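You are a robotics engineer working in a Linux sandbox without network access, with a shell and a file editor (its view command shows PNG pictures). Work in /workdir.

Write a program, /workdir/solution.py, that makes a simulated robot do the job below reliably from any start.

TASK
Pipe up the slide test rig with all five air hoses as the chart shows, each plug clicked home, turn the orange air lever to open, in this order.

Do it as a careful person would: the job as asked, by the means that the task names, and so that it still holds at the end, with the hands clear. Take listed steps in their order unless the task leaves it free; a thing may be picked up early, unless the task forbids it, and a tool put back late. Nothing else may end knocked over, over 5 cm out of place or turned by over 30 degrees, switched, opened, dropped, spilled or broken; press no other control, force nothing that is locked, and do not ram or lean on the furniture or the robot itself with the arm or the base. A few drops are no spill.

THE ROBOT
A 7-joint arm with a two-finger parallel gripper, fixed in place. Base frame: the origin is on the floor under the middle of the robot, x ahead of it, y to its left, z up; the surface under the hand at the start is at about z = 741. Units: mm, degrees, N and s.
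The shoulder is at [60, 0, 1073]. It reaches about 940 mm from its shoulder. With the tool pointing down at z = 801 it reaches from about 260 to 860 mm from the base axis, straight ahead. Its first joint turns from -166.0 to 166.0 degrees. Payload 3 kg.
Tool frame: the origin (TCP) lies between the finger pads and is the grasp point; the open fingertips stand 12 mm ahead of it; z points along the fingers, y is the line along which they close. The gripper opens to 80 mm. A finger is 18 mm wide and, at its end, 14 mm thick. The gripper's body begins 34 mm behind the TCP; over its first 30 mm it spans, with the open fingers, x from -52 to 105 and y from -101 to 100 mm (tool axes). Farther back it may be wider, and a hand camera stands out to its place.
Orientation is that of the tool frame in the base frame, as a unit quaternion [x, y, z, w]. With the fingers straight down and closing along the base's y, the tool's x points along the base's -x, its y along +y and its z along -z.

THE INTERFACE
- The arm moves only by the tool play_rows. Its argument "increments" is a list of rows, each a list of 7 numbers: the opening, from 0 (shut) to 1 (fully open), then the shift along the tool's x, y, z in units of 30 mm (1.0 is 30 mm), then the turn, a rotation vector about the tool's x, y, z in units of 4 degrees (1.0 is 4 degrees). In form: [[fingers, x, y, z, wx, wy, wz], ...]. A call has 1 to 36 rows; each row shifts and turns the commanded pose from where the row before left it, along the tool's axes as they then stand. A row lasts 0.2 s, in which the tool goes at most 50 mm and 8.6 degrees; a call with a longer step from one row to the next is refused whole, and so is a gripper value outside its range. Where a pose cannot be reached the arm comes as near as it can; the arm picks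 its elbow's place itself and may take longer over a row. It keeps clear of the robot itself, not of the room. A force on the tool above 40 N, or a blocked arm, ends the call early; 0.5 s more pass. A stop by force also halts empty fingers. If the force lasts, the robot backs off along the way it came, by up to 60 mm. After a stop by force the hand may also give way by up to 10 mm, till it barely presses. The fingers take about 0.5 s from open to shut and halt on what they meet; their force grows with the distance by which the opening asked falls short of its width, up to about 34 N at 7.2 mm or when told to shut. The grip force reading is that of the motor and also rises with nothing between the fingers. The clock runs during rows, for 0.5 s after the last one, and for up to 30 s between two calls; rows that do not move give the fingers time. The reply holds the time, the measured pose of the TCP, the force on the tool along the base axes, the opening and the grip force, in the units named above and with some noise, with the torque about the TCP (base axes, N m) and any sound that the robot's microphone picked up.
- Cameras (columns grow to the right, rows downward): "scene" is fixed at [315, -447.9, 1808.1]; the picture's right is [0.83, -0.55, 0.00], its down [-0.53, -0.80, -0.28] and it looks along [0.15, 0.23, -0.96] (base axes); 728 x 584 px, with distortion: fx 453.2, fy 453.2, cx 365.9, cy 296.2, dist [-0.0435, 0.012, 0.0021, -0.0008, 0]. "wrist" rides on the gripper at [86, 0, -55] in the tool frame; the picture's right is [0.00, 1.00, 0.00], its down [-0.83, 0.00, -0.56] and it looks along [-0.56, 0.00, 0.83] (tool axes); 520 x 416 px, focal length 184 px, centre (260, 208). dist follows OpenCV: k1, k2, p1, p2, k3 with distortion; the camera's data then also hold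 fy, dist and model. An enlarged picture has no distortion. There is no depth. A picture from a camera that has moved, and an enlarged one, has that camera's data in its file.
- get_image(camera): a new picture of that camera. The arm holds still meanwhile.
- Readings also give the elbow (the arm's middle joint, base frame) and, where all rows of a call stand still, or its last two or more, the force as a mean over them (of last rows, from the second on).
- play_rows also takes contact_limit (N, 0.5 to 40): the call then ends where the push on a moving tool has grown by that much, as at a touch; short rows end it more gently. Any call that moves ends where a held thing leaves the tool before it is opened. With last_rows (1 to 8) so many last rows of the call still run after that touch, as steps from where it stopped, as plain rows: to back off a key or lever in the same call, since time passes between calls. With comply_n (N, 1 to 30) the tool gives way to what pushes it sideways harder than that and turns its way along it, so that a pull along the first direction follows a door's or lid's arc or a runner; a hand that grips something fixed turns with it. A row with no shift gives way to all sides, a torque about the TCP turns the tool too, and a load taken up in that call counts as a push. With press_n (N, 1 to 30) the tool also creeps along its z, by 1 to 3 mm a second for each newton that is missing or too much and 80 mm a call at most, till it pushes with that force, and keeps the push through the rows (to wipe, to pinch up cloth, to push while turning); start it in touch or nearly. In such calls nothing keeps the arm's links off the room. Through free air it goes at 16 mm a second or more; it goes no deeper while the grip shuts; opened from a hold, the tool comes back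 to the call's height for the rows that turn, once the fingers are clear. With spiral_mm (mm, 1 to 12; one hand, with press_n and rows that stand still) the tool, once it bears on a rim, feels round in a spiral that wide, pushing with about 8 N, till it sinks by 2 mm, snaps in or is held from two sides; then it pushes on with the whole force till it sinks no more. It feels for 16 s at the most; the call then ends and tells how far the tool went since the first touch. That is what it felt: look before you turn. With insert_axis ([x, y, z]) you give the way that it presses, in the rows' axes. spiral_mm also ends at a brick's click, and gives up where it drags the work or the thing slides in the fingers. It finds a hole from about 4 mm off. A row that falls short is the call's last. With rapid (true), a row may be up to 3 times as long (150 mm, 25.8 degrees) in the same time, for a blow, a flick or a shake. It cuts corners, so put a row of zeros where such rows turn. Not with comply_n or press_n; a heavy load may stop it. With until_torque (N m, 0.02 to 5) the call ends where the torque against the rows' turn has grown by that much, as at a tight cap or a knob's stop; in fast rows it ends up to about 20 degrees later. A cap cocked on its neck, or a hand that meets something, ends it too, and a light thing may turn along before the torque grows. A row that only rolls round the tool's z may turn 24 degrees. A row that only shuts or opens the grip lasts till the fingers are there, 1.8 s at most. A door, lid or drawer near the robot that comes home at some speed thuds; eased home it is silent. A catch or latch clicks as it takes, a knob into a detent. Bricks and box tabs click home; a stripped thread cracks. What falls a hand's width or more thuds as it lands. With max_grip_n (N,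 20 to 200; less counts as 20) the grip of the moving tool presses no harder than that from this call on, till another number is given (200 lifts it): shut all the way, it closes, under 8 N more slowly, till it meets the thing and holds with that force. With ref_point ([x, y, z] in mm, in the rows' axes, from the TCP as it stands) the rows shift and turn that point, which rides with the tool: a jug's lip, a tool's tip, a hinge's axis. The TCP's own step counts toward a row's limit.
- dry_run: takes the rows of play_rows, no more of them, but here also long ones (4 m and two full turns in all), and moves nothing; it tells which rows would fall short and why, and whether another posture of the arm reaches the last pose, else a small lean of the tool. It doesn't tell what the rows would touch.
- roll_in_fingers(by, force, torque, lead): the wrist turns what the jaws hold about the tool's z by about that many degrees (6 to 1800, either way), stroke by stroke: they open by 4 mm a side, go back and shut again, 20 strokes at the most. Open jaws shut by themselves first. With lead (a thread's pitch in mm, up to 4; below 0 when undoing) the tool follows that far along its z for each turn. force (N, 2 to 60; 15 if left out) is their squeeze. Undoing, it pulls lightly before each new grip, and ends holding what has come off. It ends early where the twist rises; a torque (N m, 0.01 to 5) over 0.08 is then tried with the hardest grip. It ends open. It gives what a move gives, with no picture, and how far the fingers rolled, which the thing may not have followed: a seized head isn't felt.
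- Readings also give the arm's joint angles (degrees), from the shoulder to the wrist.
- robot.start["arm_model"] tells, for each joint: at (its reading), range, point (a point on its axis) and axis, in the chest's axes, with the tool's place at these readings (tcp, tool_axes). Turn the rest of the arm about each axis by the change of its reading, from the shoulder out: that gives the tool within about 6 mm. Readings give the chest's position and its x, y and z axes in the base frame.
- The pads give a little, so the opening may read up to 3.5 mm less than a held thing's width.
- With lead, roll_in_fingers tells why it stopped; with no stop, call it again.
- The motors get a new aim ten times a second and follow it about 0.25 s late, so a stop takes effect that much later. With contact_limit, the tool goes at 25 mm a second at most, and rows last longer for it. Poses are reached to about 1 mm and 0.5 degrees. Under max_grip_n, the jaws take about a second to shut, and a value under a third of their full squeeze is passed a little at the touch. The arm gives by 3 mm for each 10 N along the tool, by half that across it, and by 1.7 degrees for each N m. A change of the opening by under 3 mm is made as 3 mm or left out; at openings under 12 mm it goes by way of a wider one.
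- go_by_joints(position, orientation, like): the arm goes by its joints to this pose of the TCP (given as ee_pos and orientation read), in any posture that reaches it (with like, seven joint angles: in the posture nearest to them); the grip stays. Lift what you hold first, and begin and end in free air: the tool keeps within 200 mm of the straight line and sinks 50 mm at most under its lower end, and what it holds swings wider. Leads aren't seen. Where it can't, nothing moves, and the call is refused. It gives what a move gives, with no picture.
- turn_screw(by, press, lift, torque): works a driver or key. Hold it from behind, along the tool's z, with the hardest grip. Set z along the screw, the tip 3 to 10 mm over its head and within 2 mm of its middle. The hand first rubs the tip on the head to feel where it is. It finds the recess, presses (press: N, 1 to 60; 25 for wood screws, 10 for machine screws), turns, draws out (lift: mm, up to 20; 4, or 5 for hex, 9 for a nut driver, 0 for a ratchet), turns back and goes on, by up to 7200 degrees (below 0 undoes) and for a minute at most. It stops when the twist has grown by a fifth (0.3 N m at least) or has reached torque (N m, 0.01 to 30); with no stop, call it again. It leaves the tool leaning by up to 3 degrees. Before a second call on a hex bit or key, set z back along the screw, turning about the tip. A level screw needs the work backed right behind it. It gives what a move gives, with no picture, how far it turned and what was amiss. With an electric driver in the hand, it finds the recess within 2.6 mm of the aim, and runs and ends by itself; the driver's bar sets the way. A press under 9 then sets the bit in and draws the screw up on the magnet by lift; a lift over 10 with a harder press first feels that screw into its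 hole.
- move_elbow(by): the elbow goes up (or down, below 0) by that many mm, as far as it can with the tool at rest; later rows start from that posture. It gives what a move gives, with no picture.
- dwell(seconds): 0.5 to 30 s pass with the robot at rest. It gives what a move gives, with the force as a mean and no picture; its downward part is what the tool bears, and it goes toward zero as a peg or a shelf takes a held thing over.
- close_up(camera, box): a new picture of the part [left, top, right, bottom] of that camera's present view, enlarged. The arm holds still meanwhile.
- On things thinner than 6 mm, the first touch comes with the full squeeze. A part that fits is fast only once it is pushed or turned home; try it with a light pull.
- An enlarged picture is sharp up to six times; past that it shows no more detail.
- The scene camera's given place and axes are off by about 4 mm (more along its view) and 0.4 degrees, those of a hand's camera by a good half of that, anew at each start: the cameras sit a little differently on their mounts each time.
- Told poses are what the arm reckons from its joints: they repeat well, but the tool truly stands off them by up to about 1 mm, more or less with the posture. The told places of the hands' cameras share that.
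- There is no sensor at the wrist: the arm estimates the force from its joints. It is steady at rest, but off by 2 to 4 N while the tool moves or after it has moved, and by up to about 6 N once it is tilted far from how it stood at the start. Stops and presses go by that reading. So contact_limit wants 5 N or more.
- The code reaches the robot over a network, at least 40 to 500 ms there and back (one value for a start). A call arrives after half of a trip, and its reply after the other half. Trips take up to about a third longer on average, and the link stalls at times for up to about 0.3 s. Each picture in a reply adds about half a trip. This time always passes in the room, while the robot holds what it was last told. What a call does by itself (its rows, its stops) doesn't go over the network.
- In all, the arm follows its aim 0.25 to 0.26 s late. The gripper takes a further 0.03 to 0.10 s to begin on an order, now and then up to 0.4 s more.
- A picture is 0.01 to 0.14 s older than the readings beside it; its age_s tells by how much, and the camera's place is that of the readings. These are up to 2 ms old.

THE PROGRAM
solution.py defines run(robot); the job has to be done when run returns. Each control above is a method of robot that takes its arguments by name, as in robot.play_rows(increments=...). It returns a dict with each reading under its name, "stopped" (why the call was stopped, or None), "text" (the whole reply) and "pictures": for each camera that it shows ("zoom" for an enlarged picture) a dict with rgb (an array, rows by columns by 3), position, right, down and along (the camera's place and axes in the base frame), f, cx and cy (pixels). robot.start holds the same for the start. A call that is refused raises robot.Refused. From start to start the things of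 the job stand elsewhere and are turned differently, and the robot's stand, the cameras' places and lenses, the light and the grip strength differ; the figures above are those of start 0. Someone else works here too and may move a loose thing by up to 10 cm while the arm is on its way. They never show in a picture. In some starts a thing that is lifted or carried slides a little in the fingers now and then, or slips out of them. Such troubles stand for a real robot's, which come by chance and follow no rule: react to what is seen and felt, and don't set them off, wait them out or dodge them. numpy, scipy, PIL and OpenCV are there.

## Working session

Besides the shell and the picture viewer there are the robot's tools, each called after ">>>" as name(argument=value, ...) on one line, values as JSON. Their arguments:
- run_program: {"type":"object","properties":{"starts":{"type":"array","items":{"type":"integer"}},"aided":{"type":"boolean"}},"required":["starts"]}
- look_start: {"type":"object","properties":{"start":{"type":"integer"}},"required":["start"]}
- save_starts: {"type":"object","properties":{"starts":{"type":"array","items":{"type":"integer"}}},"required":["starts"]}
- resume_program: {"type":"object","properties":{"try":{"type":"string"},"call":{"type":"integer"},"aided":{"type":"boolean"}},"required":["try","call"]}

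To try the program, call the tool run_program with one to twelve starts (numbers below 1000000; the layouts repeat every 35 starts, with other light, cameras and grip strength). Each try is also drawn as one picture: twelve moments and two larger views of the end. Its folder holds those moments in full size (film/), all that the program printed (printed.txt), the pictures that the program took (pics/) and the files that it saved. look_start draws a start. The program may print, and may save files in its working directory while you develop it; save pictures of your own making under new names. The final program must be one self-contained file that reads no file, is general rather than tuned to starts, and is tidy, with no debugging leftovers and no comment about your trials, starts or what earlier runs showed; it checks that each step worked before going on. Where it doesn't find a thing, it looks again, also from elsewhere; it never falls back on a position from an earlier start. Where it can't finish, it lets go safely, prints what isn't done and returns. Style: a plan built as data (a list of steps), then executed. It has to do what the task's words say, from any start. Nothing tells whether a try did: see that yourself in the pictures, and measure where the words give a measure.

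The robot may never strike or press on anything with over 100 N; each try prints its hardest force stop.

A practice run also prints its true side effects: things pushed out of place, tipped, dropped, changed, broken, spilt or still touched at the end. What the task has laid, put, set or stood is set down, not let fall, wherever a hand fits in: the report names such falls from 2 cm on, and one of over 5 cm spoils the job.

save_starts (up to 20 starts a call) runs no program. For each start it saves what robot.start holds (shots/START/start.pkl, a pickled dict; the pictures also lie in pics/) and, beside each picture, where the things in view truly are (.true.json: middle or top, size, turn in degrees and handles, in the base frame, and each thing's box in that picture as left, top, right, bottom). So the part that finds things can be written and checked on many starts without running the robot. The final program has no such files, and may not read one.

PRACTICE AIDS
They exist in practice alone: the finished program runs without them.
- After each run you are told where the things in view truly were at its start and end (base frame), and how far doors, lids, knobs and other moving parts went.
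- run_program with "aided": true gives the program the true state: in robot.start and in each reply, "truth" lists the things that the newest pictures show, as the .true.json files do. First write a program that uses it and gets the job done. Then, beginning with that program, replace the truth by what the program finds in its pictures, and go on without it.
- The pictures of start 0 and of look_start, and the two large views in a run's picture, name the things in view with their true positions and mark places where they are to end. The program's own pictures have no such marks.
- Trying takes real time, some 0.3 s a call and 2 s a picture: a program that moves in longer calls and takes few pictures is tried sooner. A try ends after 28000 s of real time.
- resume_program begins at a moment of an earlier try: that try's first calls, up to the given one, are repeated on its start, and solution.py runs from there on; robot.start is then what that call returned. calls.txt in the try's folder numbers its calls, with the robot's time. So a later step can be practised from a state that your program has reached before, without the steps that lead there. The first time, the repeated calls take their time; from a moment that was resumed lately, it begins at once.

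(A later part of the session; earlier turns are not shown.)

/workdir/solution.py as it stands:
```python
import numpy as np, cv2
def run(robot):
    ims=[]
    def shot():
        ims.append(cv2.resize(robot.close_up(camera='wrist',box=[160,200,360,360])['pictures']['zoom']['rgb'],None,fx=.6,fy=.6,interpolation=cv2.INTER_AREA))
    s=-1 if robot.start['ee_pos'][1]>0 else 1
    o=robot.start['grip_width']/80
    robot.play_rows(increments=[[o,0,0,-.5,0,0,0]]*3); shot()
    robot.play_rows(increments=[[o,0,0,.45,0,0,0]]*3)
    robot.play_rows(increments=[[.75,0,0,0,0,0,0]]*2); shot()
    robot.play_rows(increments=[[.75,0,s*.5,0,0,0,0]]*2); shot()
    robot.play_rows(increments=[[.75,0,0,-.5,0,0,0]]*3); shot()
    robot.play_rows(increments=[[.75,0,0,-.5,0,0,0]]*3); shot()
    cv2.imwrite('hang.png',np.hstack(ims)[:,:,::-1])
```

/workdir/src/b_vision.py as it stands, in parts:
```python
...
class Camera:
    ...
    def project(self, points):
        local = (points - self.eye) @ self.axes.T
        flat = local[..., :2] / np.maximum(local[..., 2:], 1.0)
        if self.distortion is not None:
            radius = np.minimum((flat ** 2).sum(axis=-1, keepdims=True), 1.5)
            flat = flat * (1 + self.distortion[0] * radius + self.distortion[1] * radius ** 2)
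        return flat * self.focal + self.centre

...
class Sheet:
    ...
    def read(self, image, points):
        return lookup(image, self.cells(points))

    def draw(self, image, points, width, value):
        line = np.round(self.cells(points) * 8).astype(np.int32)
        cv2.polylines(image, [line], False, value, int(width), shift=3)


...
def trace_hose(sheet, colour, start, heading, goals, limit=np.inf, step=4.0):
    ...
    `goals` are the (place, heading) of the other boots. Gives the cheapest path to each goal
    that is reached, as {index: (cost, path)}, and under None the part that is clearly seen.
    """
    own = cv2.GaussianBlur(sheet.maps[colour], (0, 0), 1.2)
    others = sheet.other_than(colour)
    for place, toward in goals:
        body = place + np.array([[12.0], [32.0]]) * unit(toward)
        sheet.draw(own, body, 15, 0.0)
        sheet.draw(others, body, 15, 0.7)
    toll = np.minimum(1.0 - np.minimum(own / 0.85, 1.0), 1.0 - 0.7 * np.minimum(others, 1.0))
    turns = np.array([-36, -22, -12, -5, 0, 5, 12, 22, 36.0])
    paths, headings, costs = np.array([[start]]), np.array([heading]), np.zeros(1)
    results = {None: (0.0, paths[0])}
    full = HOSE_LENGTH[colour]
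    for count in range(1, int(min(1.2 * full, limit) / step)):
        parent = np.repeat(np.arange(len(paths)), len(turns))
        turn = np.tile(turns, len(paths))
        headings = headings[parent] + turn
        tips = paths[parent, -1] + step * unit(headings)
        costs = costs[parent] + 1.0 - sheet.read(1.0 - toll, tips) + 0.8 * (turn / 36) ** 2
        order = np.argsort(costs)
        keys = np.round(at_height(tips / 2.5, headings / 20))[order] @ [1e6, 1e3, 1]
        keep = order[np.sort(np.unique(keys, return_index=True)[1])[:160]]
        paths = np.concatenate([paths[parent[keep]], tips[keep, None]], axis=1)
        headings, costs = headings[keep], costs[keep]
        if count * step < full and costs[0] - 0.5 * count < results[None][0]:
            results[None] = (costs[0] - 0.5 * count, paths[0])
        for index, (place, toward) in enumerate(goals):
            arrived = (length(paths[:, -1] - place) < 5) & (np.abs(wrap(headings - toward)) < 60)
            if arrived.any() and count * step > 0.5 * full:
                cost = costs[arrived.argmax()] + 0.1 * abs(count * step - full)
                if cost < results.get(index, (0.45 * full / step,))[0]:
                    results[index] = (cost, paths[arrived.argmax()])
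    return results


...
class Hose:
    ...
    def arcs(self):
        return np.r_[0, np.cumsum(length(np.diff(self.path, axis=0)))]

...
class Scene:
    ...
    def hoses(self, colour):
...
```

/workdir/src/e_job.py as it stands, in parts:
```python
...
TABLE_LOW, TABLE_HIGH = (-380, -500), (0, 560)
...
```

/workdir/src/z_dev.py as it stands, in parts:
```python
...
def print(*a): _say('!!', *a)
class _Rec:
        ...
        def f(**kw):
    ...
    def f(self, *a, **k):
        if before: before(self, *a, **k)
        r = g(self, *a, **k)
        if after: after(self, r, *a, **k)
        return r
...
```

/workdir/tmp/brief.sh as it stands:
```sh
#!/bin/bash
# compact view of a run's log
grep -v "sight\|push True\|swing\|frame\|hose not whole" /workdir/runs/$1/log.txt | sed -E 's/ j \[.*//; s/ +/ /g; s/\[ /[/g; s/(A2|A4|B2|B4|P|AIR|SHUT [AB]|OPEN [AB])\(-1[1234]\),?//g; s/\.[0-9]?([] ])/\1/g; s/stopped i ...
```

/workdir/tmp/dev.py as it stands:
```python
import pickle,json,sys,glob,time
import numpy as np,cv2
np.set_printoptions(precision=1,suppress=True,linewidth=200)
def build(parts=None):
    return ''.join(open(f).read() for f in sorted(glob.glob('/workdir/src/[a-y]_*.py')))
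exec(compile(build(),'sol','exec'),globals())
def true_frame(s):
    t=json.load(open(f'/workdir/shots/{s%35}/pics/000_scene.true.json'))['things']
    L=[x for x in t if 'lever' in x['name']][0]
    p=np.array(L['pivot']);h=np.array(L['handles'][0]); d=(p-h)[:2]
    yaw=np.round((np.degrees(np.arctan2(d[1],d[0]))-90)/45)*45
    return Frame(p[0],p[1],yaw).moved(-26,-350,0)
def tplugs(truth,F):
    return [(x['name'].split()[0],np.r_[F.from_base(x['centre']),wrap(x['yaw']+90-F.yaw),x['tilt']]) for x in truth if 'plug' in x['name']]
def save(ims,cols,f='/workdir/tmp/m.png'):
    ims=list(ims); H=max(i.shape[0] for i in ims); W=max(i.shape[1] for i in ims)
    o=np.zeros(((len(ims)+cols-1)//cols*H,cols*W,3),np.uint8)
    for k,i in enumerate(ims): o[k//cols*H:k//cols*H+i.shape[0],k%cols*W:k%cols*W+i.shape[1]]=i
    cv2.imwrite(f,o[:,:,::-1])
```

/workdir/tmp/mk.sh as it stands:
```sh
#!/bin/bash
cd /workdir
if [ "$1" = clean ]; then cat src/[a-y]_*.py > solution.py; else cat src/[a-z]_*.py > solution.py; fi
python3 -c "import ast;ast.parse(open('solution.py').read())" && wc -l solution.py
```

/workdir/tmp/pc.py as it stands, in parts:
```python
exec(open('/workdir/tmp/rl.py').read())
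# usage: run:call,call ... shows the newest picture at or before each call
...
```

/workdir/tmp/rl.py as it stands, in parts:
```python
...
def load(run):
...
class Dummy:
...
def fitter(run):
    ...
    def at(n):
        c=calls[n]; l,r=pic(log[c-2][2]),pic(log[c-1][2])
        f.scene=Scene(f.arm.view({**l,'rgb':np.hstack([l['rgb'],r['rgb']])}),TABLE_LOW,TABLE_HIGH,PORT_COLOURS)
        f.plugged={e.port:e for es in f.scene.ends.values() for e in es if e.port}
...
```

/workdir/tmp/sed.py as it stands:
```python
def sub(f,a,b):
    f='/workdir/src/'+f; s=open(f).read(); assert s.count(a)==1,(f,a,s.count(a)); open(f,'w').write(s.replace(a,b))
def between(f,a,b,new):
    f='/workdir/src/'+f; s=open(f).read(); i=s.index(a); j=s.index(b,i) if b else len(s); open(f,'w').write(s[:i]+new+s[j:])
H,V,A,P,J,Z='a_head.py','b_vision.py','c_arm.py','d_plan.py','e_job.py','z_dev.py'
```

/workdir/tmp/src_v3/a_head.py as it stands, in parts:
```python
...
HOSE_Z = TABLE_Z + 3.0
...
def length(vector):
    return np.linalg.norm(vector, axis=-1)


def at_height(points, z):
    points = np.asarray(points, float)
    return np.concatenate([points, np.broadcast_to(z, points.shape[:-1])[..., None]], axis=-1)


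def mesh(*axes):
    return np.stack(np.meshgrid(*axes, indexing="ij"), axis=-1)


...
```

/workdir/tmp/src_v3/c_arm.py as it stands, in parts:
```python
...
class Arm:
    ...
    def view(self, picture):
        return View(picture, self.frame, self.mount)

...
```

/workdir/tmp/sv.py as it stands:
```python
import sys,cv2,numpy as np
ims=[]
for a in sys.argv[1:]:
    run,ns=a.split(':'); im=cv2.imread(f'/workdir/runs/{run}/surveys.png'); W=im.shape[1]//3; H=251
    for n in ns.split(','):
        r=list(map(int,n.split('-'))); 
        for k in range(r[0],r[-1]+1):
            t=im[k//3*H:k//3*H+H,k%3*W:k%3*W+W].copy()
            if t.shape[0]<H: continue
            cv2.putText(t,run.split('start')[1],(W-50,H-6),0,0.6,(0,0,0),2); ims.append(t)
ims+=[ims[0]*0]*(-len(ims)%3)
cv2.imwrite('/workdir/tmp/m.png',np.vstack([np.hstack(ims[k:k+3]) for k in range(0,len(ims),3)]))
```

>>> resume_program(try="017_start31", call=123)

```text
start 31: the program ran to its end; ended at 227 s after 11 calls; force stops 0; side effects: none; picture: runs/020_start31/film.png
truly, at the start (base frame, mm): red air hose middle [392.0, 322.0, 744.0]; red hose plug middle [506.0, 185.0, 748.0], turned -133.0 degrees; red hose plug middle [536.0, 217.0, 748.0], turned -133.0 degrees; yellow air hose middle [400.0, 521.0, 744.0]; yellow hose plug middle [392.0, 384.0, 748.0], turned -174.0 degrees; yellow hose plug middle [436.0, 388.0, 748.0], turned -174.0 degrees; blue air hose middle [502.0, 457.0, 745.0]; blue hose plug middle [521.0, 355.0, 748.0], turned -158.0 degrees; blue hose plug middle [562.0, 372.0, 748.0], turned -158.0 degrees; yellow air hose middle [685.0, 181.0, 745.0]; yellow hose plug middle [626.0, 306.0, 748.0], turned 22.0 degrees; yellow hose plug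 middle [668.0, 317.0, 748.0], turned 16.0 degrees; blue air hose middle [691.0, 102.0, 745.0]; blue hose plug middle [603.0, 162.0, 748.0], turned 44.0 degrees; blue hose plug middle [625.0, 169.0, 749.0], turned 63.0 degrees; orange air lever middle [483.0, 629.0, 836.0], turned to 0.0 degrees (shut 0.0, open 90.0)
truly, at the end (base frame, mm): red air hose middle [392.0, 322.0, 744.0]; red hose plug middle [536.0, 217.0, 748.0], turned -133.0 degrees; yellow air hose middle [400.0, 521.0, 744.0]; yellow hose plug middle [392.0, 384.0, 748.0], turned -174.0 degrees; yellow hose plug middle [436.0, 388.0, 748.0], turned -174.0 degrees; blue air hose middle [502.0, 457.0, 745.0]; blue hose plug middle [521.0, 355.0, 748.0], turned -158.0 degrees; blue hose plug middle [562.0, 372.0, 748.0], turned -158.0 degrees; yellow air hose middle [688.0, 283.0, 754.0]; yellow hose plug middle [701.0, 355.0, 782.0], turned -45.0 degrees; yellow hose plug middle [650.0, 401.0, 747.0], turned 29.0 degrees; blue air hose middle [701.0, 189.0, 745.0]; blue hose plug middle [600.0, 170.0, 749.0], turned 79.0 degrees; blue hose plug middle [601.0, 213.0, 749.0], turned 94.0 degrees; orange air lever middle [483.0, 629.0, 836.0], turned to 0.0 degrees (shut 0.0, open 90.0); hose chart middle [842.0, 597.0, 873.0], turned -57.0 degrees
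truly, parts that move: orange air lever turns from 0 (shut) to 90 (open) degrees: 0 at the start, 0 to 0 on the way, 0 at the end
```

>>> resume_program(try="017_start10", call=176)

```text
start 10: the program ran to its end; ended at 344 s after 11 calls; force stops 0; side effects: none; picture: runs/021_start10/film.png
truly, at the start (base frame, mm): red air hose middle [364.0, -172.0, 744.0]; red hose plug middle [390.0, -348.0, 748.0], turned -164.0 degrees; red hose plug middle [433.0, -336.0, 748.0], turned -164.0 degrees; yellow air hose middle [422.0, -34.0, 744.0]; yellow hose plug middle [450.0, -169.0, 748.0], turned -159.0 degrees; yellow hose plug middle [491.0, -153.0, 748.0], turned -159.0 degrees; blue air hose middle [572.0, 79.0, 744.0]; blue hose plug middle [516.0, 1.0, 748.0], turned 142.0 degrees; blue hose plug middle [550.0, -26.0, 748.0], turned 142.0 degrees; yellow air hose middle [455.0, -364.0, 747.0]; yellow hose plug middle [475.0, -244.0, 748.0], turned 7.0 degrees; yellow hose plug middle [518.0, -239.0, 748.0], turned 7.0 degrees; blue air hose middle [576.0, -406.0, 744.0]; blue hose plug middle [525.0, -325.0, 748.0], turned 33.0 degrees; blue hose plug middle [561.0, -302.0, 748.0], turned 33.0 degrees; orange air lever middle [636.0, 104.0, 836.0], turned to 0.0 degrees (shut 0.0, open 90.0)
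truly, at the end (base frame, mm): red air hose middle [413.0, -156.0, 745.0]; red hose plug middle [437.0, -339.0, 749.0], turned -145.0 degrees; red hose plug middle [485.0, -191.0, 749.0], turned 81.0 degrees; yellow air hose middle [532.0, -205.0, 761.0]; yellow hose plug middle [597.0, -175.0, 782.0], turned -90.0 degrees; yellow hose plug middle [493.0, -260.0, 754.0], turned 133.0 degrees; blue air hose middle [572.0, 78.0, 744.0]; blue hose plug middle [517.0, 0.0, 749.0], turned 145.0 degrees; blue hose plug middle [556.0, -30.0, 749.0], turned 149.0 degrees; yellow air hose middle [496.0, -340.0, 765.0]; yellow hose plug middle [595.0, -245.0, 782.0], turned -90.0 degrees; yellow hose plug middle [596.0, -460.0, 783.0], turned -90.0 degrees; blue air hose middle [576.0, -406.0, 744.0]; blue hose plug middle [525.0, -325.0, 749.0], turned 33.0 degrees; blue hose plug middle [561.0, -302.0, 748.0], turned 33.0 degrees; orange air lever middle [636.0, 104.0, 836.0], turned to 0.0 degrees (shut 0.0, open 90.0)
truly, parts that move: orange air lever turns from 0 (shut) to 90 (open) degrees: 0 at the start, 0 to 0 on the way, 0 at the end
```

```bash
cd /workdir; cat > tmp/hang.py <<'EOF'
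import cv2,numpy as np,glob
fs=sorted(glob.glob('/workdir/runs/*/hang.png'))[-2:]
cv2.imwrite('/workdir/tmp/m.png',np.vstack([cv2.imread(f) for f in fs]))
EOF
python3 tmp/hang.py
```

```text
(no output)
```

View /workdir/tmp/m.png

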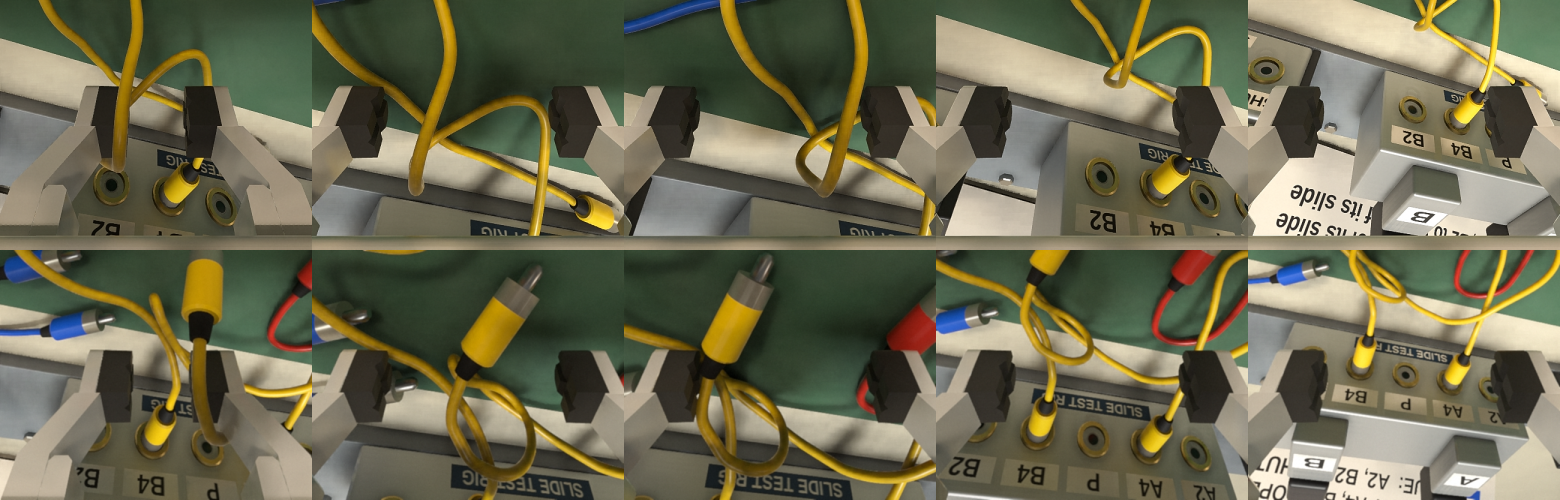

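```bash
cd /workdir; tmp/mk.sh; python3 tmp/sv.py 017_start4:0-20; tmp/brief.sh 017_start4 110 | grep -v "survey\|set down\|changed by" | head -75 | cut -d']' -f2- | paste - - | cut -c1-170
```

```text
1457 solution.py
 PLUG yellow B4 [-97 45 80] cost 0 [-98 39 758 65 23 ] False	 took cost 0 [-98 40 758 65 23 ] open 26 dz -0 w 12.0
 TUG yellow	 took cost 0 [-124 -179 754 -10 0 ] open 17 dz 0 w 2.7
 TUG yellow	 took cost 0 [-79 -199 754 -0 0 ] open 17 dz 0 w 3.0
 TUG yellow	 play_rows  1:  passed its limit at 40 N (the [] F [0.3, 0.5, 1]
 took cost 0 [-119 -175 754 -16 0 ] open 17 dz 1 w 3.0	 TUG yellow
 took cost 0 [-116 -166 754 -10 0 ] open 26 dz 0 w 3.0	 TUG yellow
 play_rows  1:  passed its limit at 40 N (the [] F [0.2, 1.5, 2]	 took cost 0 [-80 -198 754 4 0 ] open 17 dz 1 w 3.0
 TUG yellow	 took cost 0 [-120 -183 754 -13 0 ] open 17 dz 0 w 3.0
 TUG yellow	 took cost 0 [-72 -197 754 8 0 ] open 17 dz 0 w 3.0
 play_rows  1:  passed its limit at 40 N (the [] F [0.7, -0.3, -0]	 TUG yellow
 took cost 0 [-153 -165 754 -41 0 ] open 17 dz 0 w 2.7	 TUG yellow
 took cost 0 [-150 -148 754 87 0 ] open 17 dz 0 w 2.7	 TUG yellow
 play_rows  1:  passed its limit at 40 N (the [] F [-0.4, 0.5, 1]	 took cost 0 [-128 -76 754 69 0 ] open 17 dz 1 w 2.7
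 PLUG yellow OPEN B [-79 -26 111 ] cost 39 [-77 -33 757 -39 12 ] True	 !! B4 - OPEN B: the hand cannot get there
 TUG yellow	 took cost 1 [-69 -172 756 26 14 ] open 26 dz 0 w 2.7
 PLUG yellow OPEN B [-105 -57 11] cost 0 [-112 -58 757 11 12 ] False	 took cost 0 [-112 -58 757 11 12 ] open 21 dz -0 w 11.7
 TUG yellow	 took cost 0 [-232 324 754 -81 0 ] open 17 dz 0 w 2.7
 PLUG yellow A4 [-245 285 -59 ] cost 0 [-249 291 756 -59 5 ] False	 took cost 0 [-249 290 756 -60 5 ] open 21 dz -0 w 11.7
 TUG yellow	 took cost 4 [-188 297 754 -19 0 ] open 26 dz 3 w 3.0
 PLUG yellow OPEN A [-238 219 2] cost 0 [-245 218 757 2 12 ] False	 took cost 0 [-244 218 757 1 12 ] open 21 dz -0 w 11.7
 TUG blue	 took cost 0 [-147 -245 754 78 0 ] open 17 dz 0 w 2.7
 PLUG blue SHUT B [-294 -227 98] cost 0 [-293 -234 757 98 12 ] False	 took cost 0 [-293 -233 757 99 12 ] open 21 dz 0 w 11.7
 PLUG blue B2 [-145 -235 0] cost 4 [-144 -235 757 52 12 ] False	 !! B2 - SHUT B: there is no room for the jaws
 TUG blue	 took cost 3 [-205 -212 754 31 0 ] open 67 dz 0 w 3.6
 TUG blue	 !! B2 - SHUT B: there is no room for the jaws
 TUG blue	 !! B2 - SHUT B: there is no room for the jaws
 TUG blue	 took cost 14 [-141 -128 754 59 0 ] open 37 dz 0 w 5.4
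 !! B2 - SHUT B: the jaws are not cleanly on the blue hose	 PLUG blue B2 [-199 -130 -72] cost 3 [-201 -125 757 -20 12 ] False
 !! B2 - SHUT B: there is no room for the jaws	 TUG blue
 took cost 0 [-174 -141 754 -17 0 ] open 26 dz 0 w 2.7	 PLUG blue B2 [-106 -170 -81 ] cost 0 [-107 -167 757 -66 12 ] False
 took cost 0 [-107 -164 757 -65 12 ] open 26 dz -0 w 11.7	 PLUG blue A2 [-97 117 -70 ] cost 0 [-99 123 757 -55 12 ] False
 took cost 0 [-99 123 757 -53 12 ] open 26 dz 0 w 11.7	 PLUG blue SHUT A [-33 136 -18] cost 0 [-39 138 758 -3 23 ] False
 took cost 0 [-38 138 758 -2 23 ] open 26 dz 0 w 12.0	 PLUG red P [-236 5 -94] cost 0 [-235 12 756 -94 9 ] False
 took cost 0 [-235 12 756 -93 9 ] open 21 dz -0 w 12.0	 TUG red
 took cost 0 [-188 37 754 84 0 ] open 17 dz 0 w 2.7	 PLUG red AIR [-202 35 -53 ] cost 0 [-206 39 757 -38 20 ] False
 took cost 0 [-205 39 757 -37 20 ] open 26 dz -0 w 11.7	 lever 4.0
 lever 89.5	 !! All five hoses are plugged in and the air lever is open.
 END real 1311 cpu 90	
```

View /workdir/tmp/m.png

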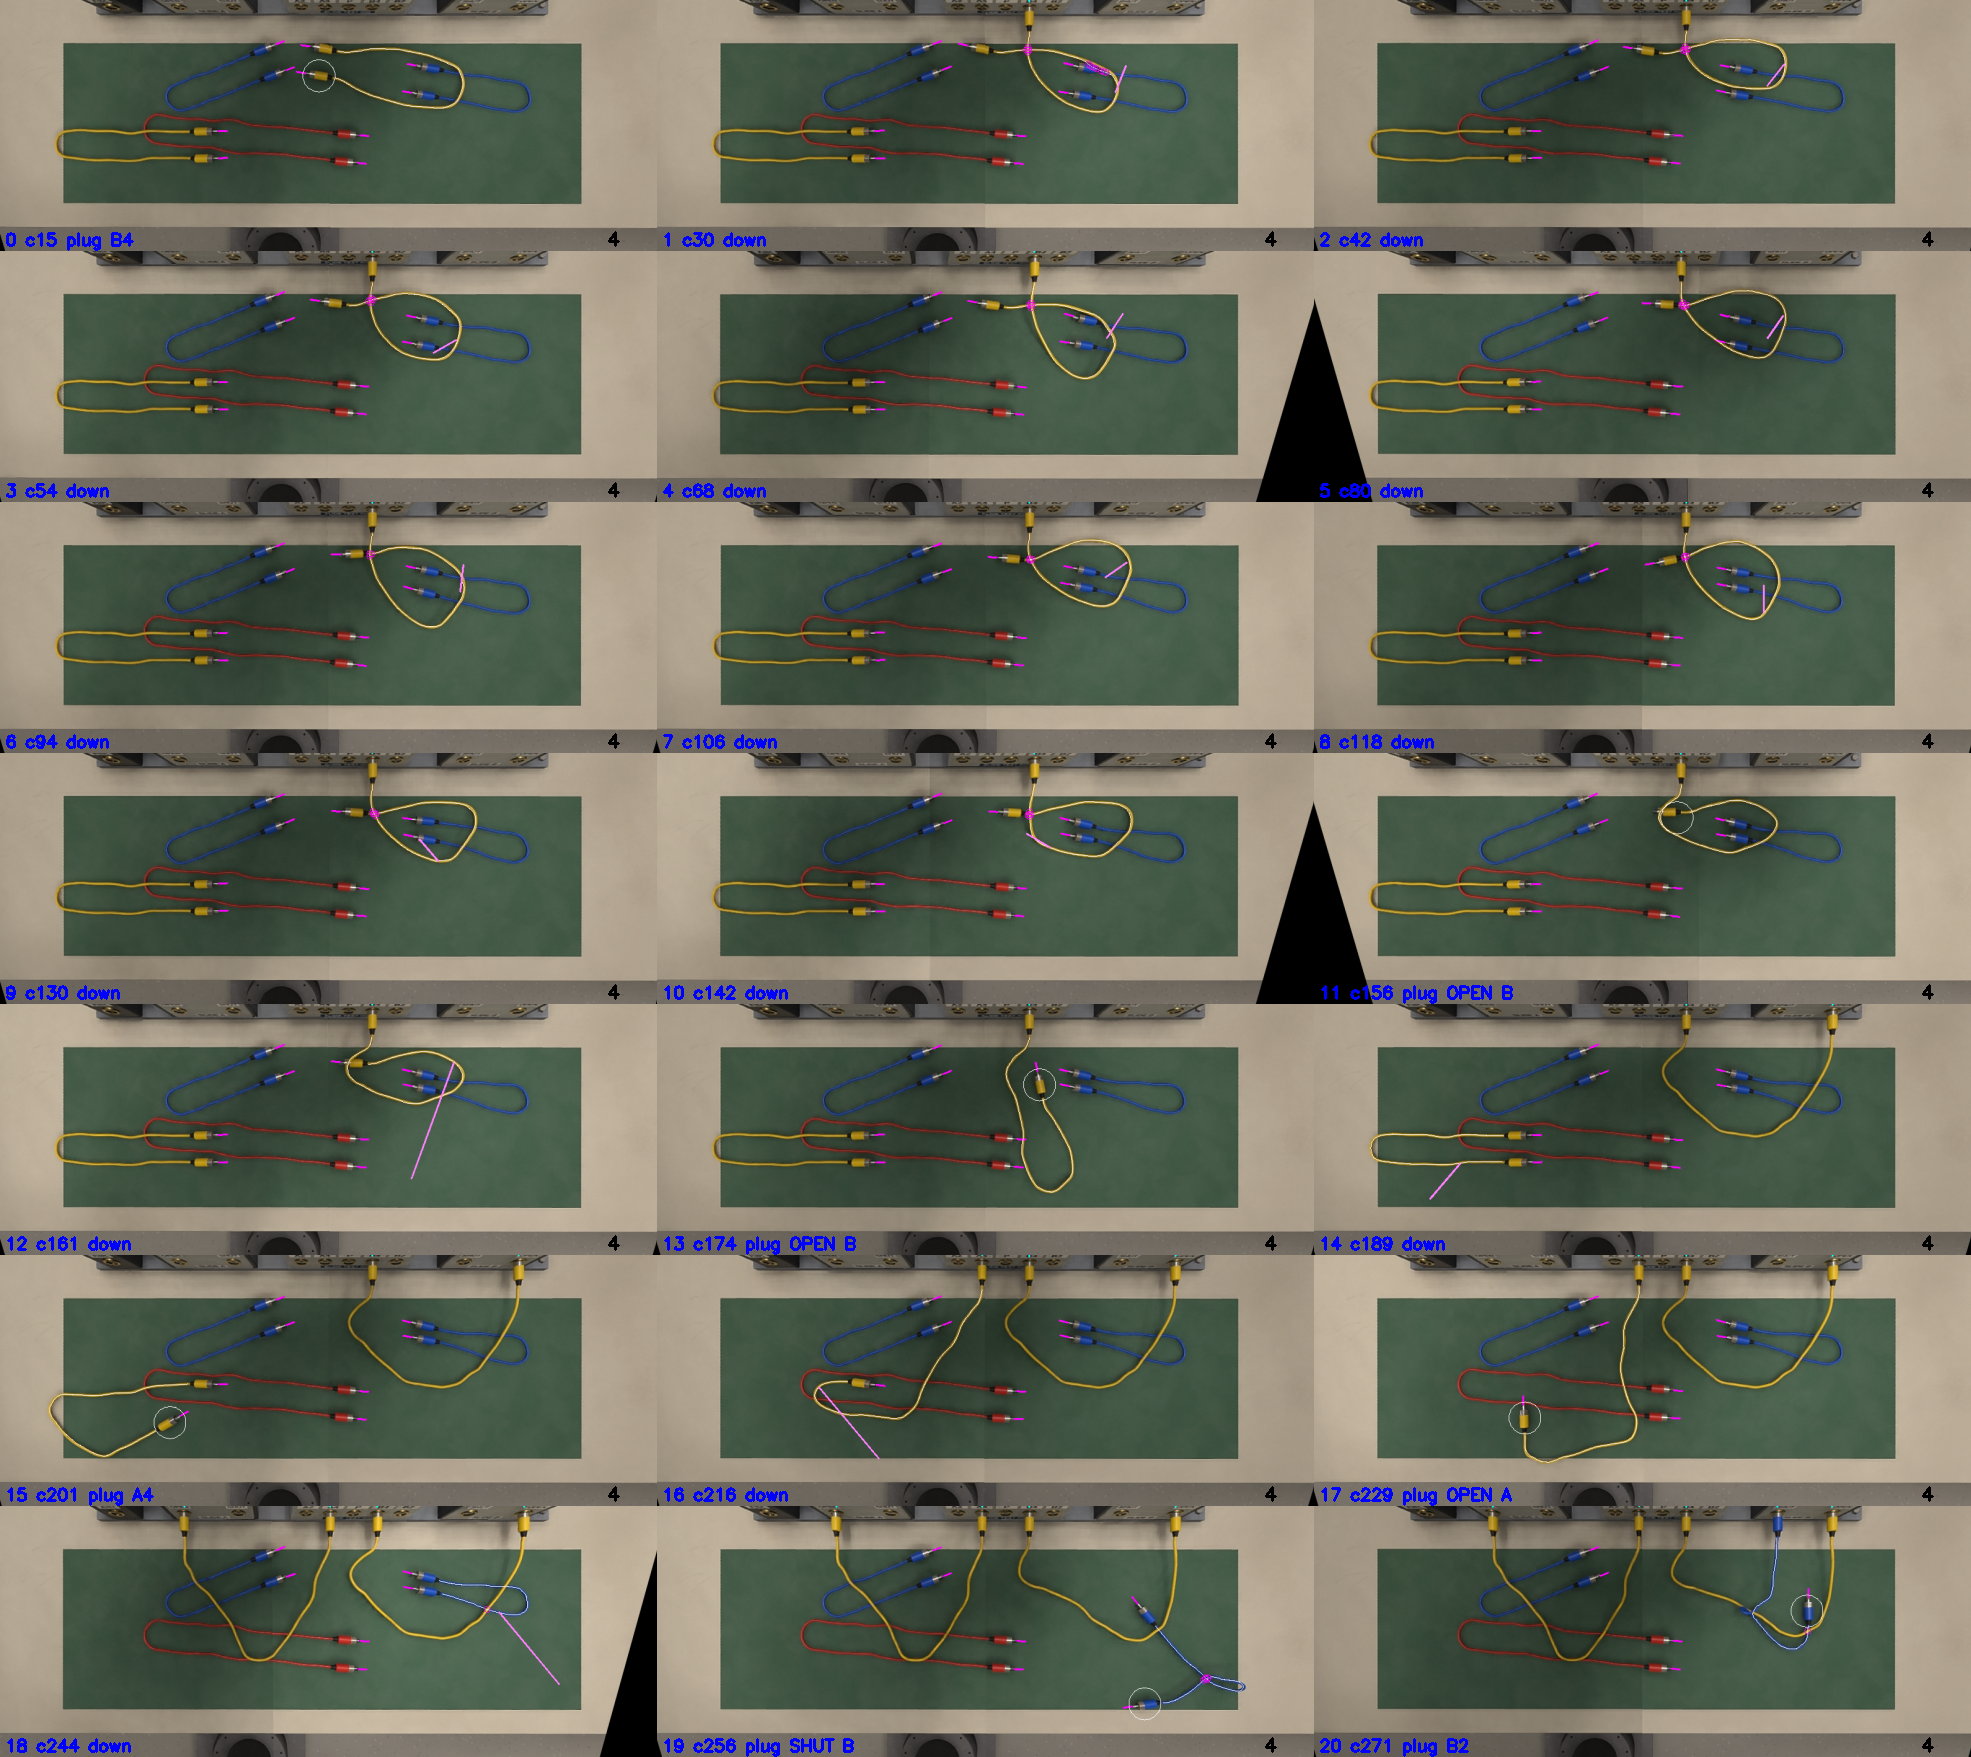

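```bash
cd /workdir; cp -r src tmp/src_v4; cat > tmp/e.py <<'EOF'
exec(open('/workdir/tmp/sed.py').read())
sub(V,"1.0 - 0.7 * np.minimum(others, 1.0))","1.0 - 0.45 * np.minimum(others, 1.0))")
sub(V,"sheet.draw(others, body, 15, 0.7)","sheet.draw(others, body, 15, 1.0)")
sub(V,"""        keep = order[np.sort(np.unique(keys, return_index=True)[1])[:160]]
        paths""","""        keep = order[np.sort(np.unique(keys, return_index=True)[1])[:240]]
        from_itself = length(paths[parent[keep], :-4] - tips[keep, None]).min(axis=1, initial=np.inf)
        costs[keep] += 0.9 * (from_itself < 3.5)
        keep = keep[np.argsort(costs[keep])]
        paths""")
EOF
python3 tmp/e.py; cat > tmp/tr.py <<'EOF'
exec(open('/workdir/tmp/rl.py').read())
# usage: run:colour:n,n ... draws all traced hoses of that colour
ims=[]
for a in sys.argv[1:]:
    run,colour,ns=a.split(':'); f,at,log=fitter(run)
    for n in map(int,ns.split(',')):
        at(n); sc=f.scene; t=time.time(); hs=sc.hoses(colour); t=time.time()-t
        P=at_height(mesh(np.arange(TABLE_LOW[0],25),np.arange(TABLE_LOW[1],TABLE_HIGH[1])),HOSE_Z)
        im=cv2.remap(sc.sheet.view.picture['rgb'],sc.sheet.view.project(P).astype('f4'),None,cv2.INTER_LINEAR)
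        for h in hs:
            k=len(h.path)
            for i in range(k-1): sc.sheet.draw(im,h.path[i:i+2],2,(255,255-255*i//k,255) if h.whole else (0,255-255*i//k,255))
        im=im[::-1,::-1]; lo=min(h.path[:,1].min() for h in hs)
        im=cv2.resize(im[:330,130:930],None,fx=.6,fy=.6,interpolation=cv2.INTER_AREA)
        cv2.putText(im,f'{run[4:]} {n} {t:.1f}s '+' '.join(f'{h.arcs[-1]:.0f}' for h in hs),(5,190),0,0.5,(255,255,255),1); ims.append(im)
save(ims,4)
EOF
python3 tmp/tr.py 017_start10:yellow:1,3,4,5,7,8,9,10,11,15 017_start26:blue:5,6 017_start26:yellow:3 017_start31:yellow:1,3,7,8,11,12,13 017_start4:yellow:11 017_start4:blue:19,20 016_start1:yellow:6
```

```text
(no output)
```

View /workdir/tmp/m.png

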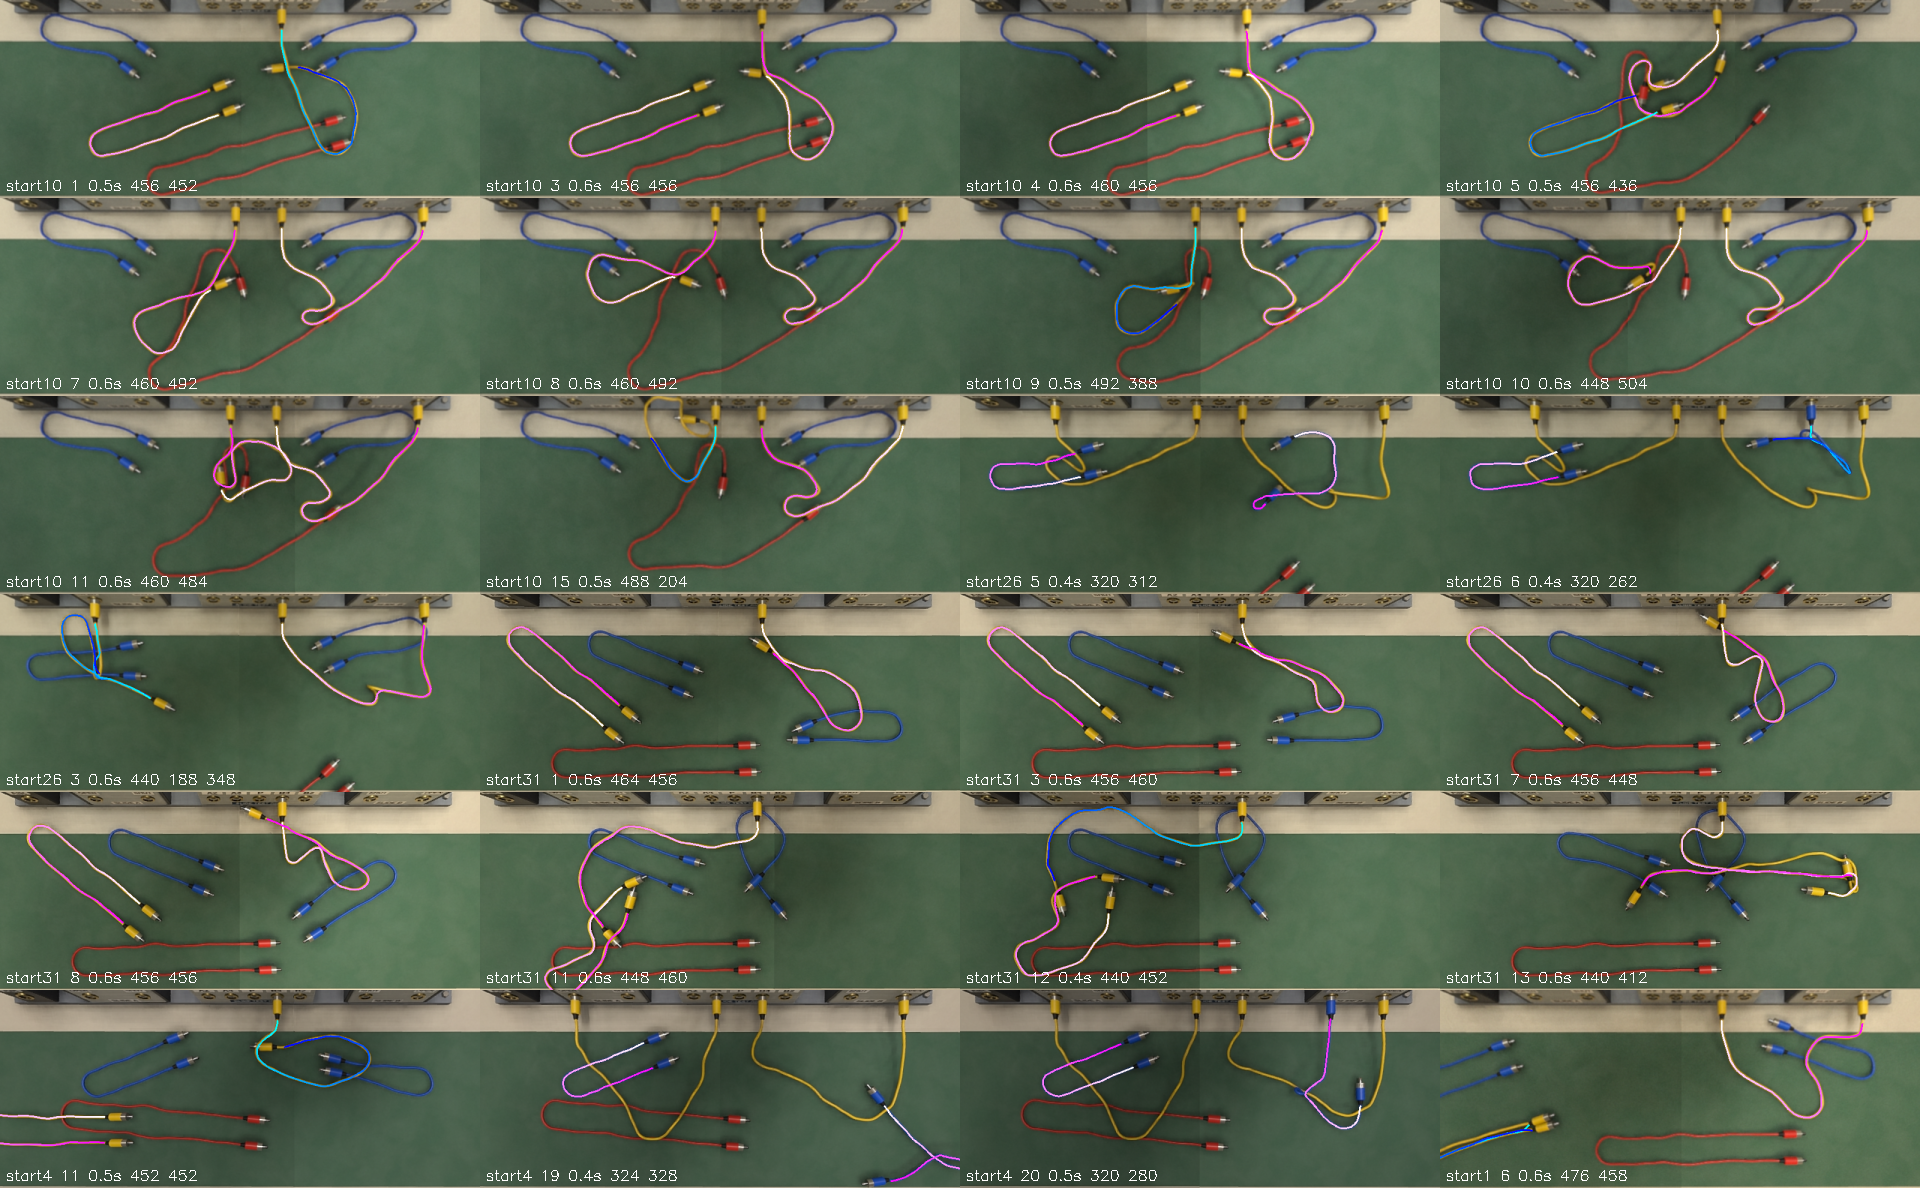

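```bash
cd /workdir; cat > tmp/e.py <<'EOF'
exec(open('/workdir/tmp/sed.py').read())
sub(V,"""        from_itself = length(paths[parent[keep], :-4] - tips[keep, None]).min(axis=1, initial=np.inf)
        costs[keep] += 0.9 * (from_itself < 3.5)
        keep = keep[np.argsort(costs[keep])]
        paths = np.concatenate([paths[parent[keep]], tips[keep, None]], axis=1)
        headings, costs = headings[keep], costs[keep]
""","""        paths = np.concatenate([paths[parent[keep]], tips[keep, None]], axis=1)
        on_itself = length(paths[:, :-5] - paths[:, -1:]).min(axis=1, initial=np.inf) < 3.5
        doubled = (doubled[parent[keep]] + 1) * on_itself
        headings, costs = headings[keep], costs[keep] + 0.9 * (doubled > 4)
""")
sub(V,"paths, headings, costs = np.array([[start]]), np.array([heading]), np.zeros(1)","paths, headings, costs, doubled = np.array([[start]]), np.array([heading]), np.zeros(1), np.zeros(1)")
sub(V,"0.8 * (turn / 36) ** 2","1.6 * (turn / 36) ** 2")
EOF
python3 tmp/e.py; python3 tmp/tr.py 017_start10:yellow:1,3,4,5,7,8,9,10,11,15 017_start26:blue:5,6 017_start26:yellow:3 017_start31:yellow:1,3,7,8,11,12,13 017_start4:yellow:11 017_start4:blue:19,20 016_start1:yellow:6
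```

```text
(no output)
```

View /workdir/tmp/m.png

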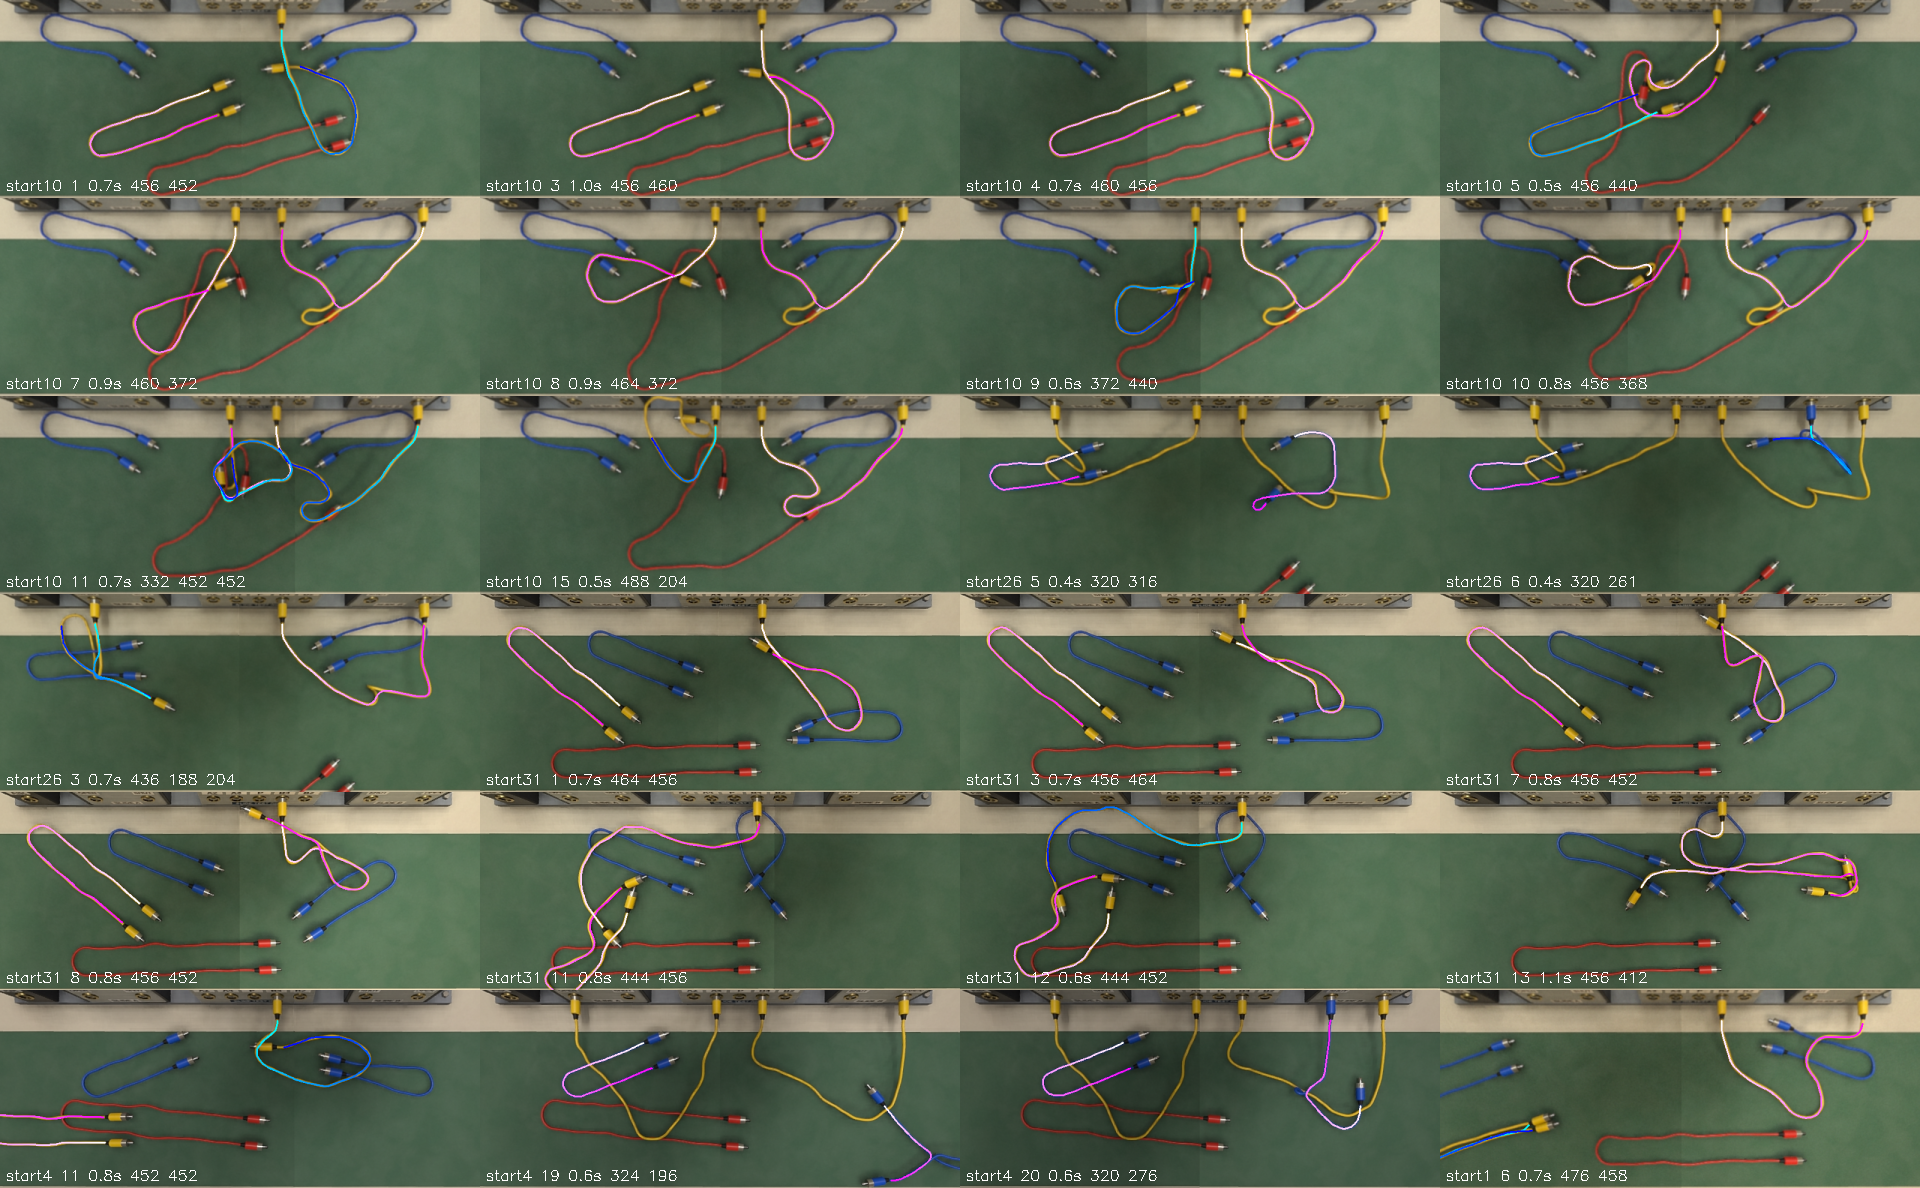

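```bash
cd /workdir; cat > tmp/a.py <<'EOF'
exec(open('/workdir/tmp/rl.py').read())
rows=[]
for run in sorted(glob.glob('/workdir/runs/01[67]_*')):
    run=os.path.basename(run); start,log=pickle.load(open(f'/workdir/runs/{run}/log.pkl','rb'))
    out=[]
    for k,(name,kw,rep) in enumerate(log):
        if name=='play_rows' and len(kw['increments'])==1 and kw['increments'][0][0]==0 and log[k-1][1].get('contact_limit')==6 and rep['ee_pos'][2]<757:
            p=log[k-1][2]
            if rep['grip_width']<9 or rep['stopped']:
                out.append((p['ee_pos'][2],p['contact_force'][2],bool(p['stopped']),bool(rep['stopped']),rep['contact_force'][2],rep['grip_width'],p['grip_width']))
                if rep['stopped']: print(run,k,np.round(out[-1],1),rep['stopped'][:160])
    rows+=out
R=np.array(rows,float); print(len(R))
ok=R[R[:,3]==0]
print('force after grip percentiles',np.percentile(ok[:,4],[5,25,50,75,90,97]),'before',np.percentile(ok[:,1],[5,50,95]),'touched',R[:,2].mean())
EOF
python3 tmp/a.py
```

```text
016_start24 95 [754.6   3.8   0.    1.    1.3   8.   16.7] stopped in row 1: the force on the tool passed its limit at 40 N (the readings are from after the stop); the commanded pose is now the measured one
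017_start1 195 [754.7   1.    0.    1.    5.2   8.3  16.8] stopped in row 1: the force on the tool passed its limit at 40 N (the readings are from after the stop); the commanded pose is now the measured one
017_start2 162 [754.3   2.9   0.    1.    0.1   7.6  16.5] stopped in row 1: the force on the tool passed its limit at 40 N (the readings are from after the stop); the commanded pose is now the measured one
017_start31 416 [754.    1.2   0.    1.   -0.8   2.2  36.7] stopped in row 1: the force on the tool passed its limit at 40 N (the readings are from after the stop); the commanded pose is now the measured one
017_start31 492 [753.9   1.6   0.    1.    2.6   0.3  37.2] stopped in row 1: the force on the tool passed its limit at 40 N (the readings are from after the stop); the commanded pose is now the measured one
017_start4 59 [754.6   2.3   0.    1.    1.2   8.4  16.8] stopped in row 1: the force on the tool passed its limit at 40 N (the readings are from after the stop); the commanded pose is now the measured one
017_start4 85 [754.6   3.3   0.    1.    2.2   6.   16.8] stopped in row 1: the force on the tool passed its limit at 40 N (the readings are from after the stop); the commanded pose is now the measured one
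017_start4 147 [754.6   2.9   0.    1.    1.3   2.7  16.8] stopped in row 1: the force on the tool passed its limit at 40 N (the readings are from after the stop); the commanded pose is now the measured one
115
force after grip percentiles [-1.1  0.5  1.5  3.2  4.6  5.6] before [-0.9  1.6  4.7] touched 0.10434782608695652
```

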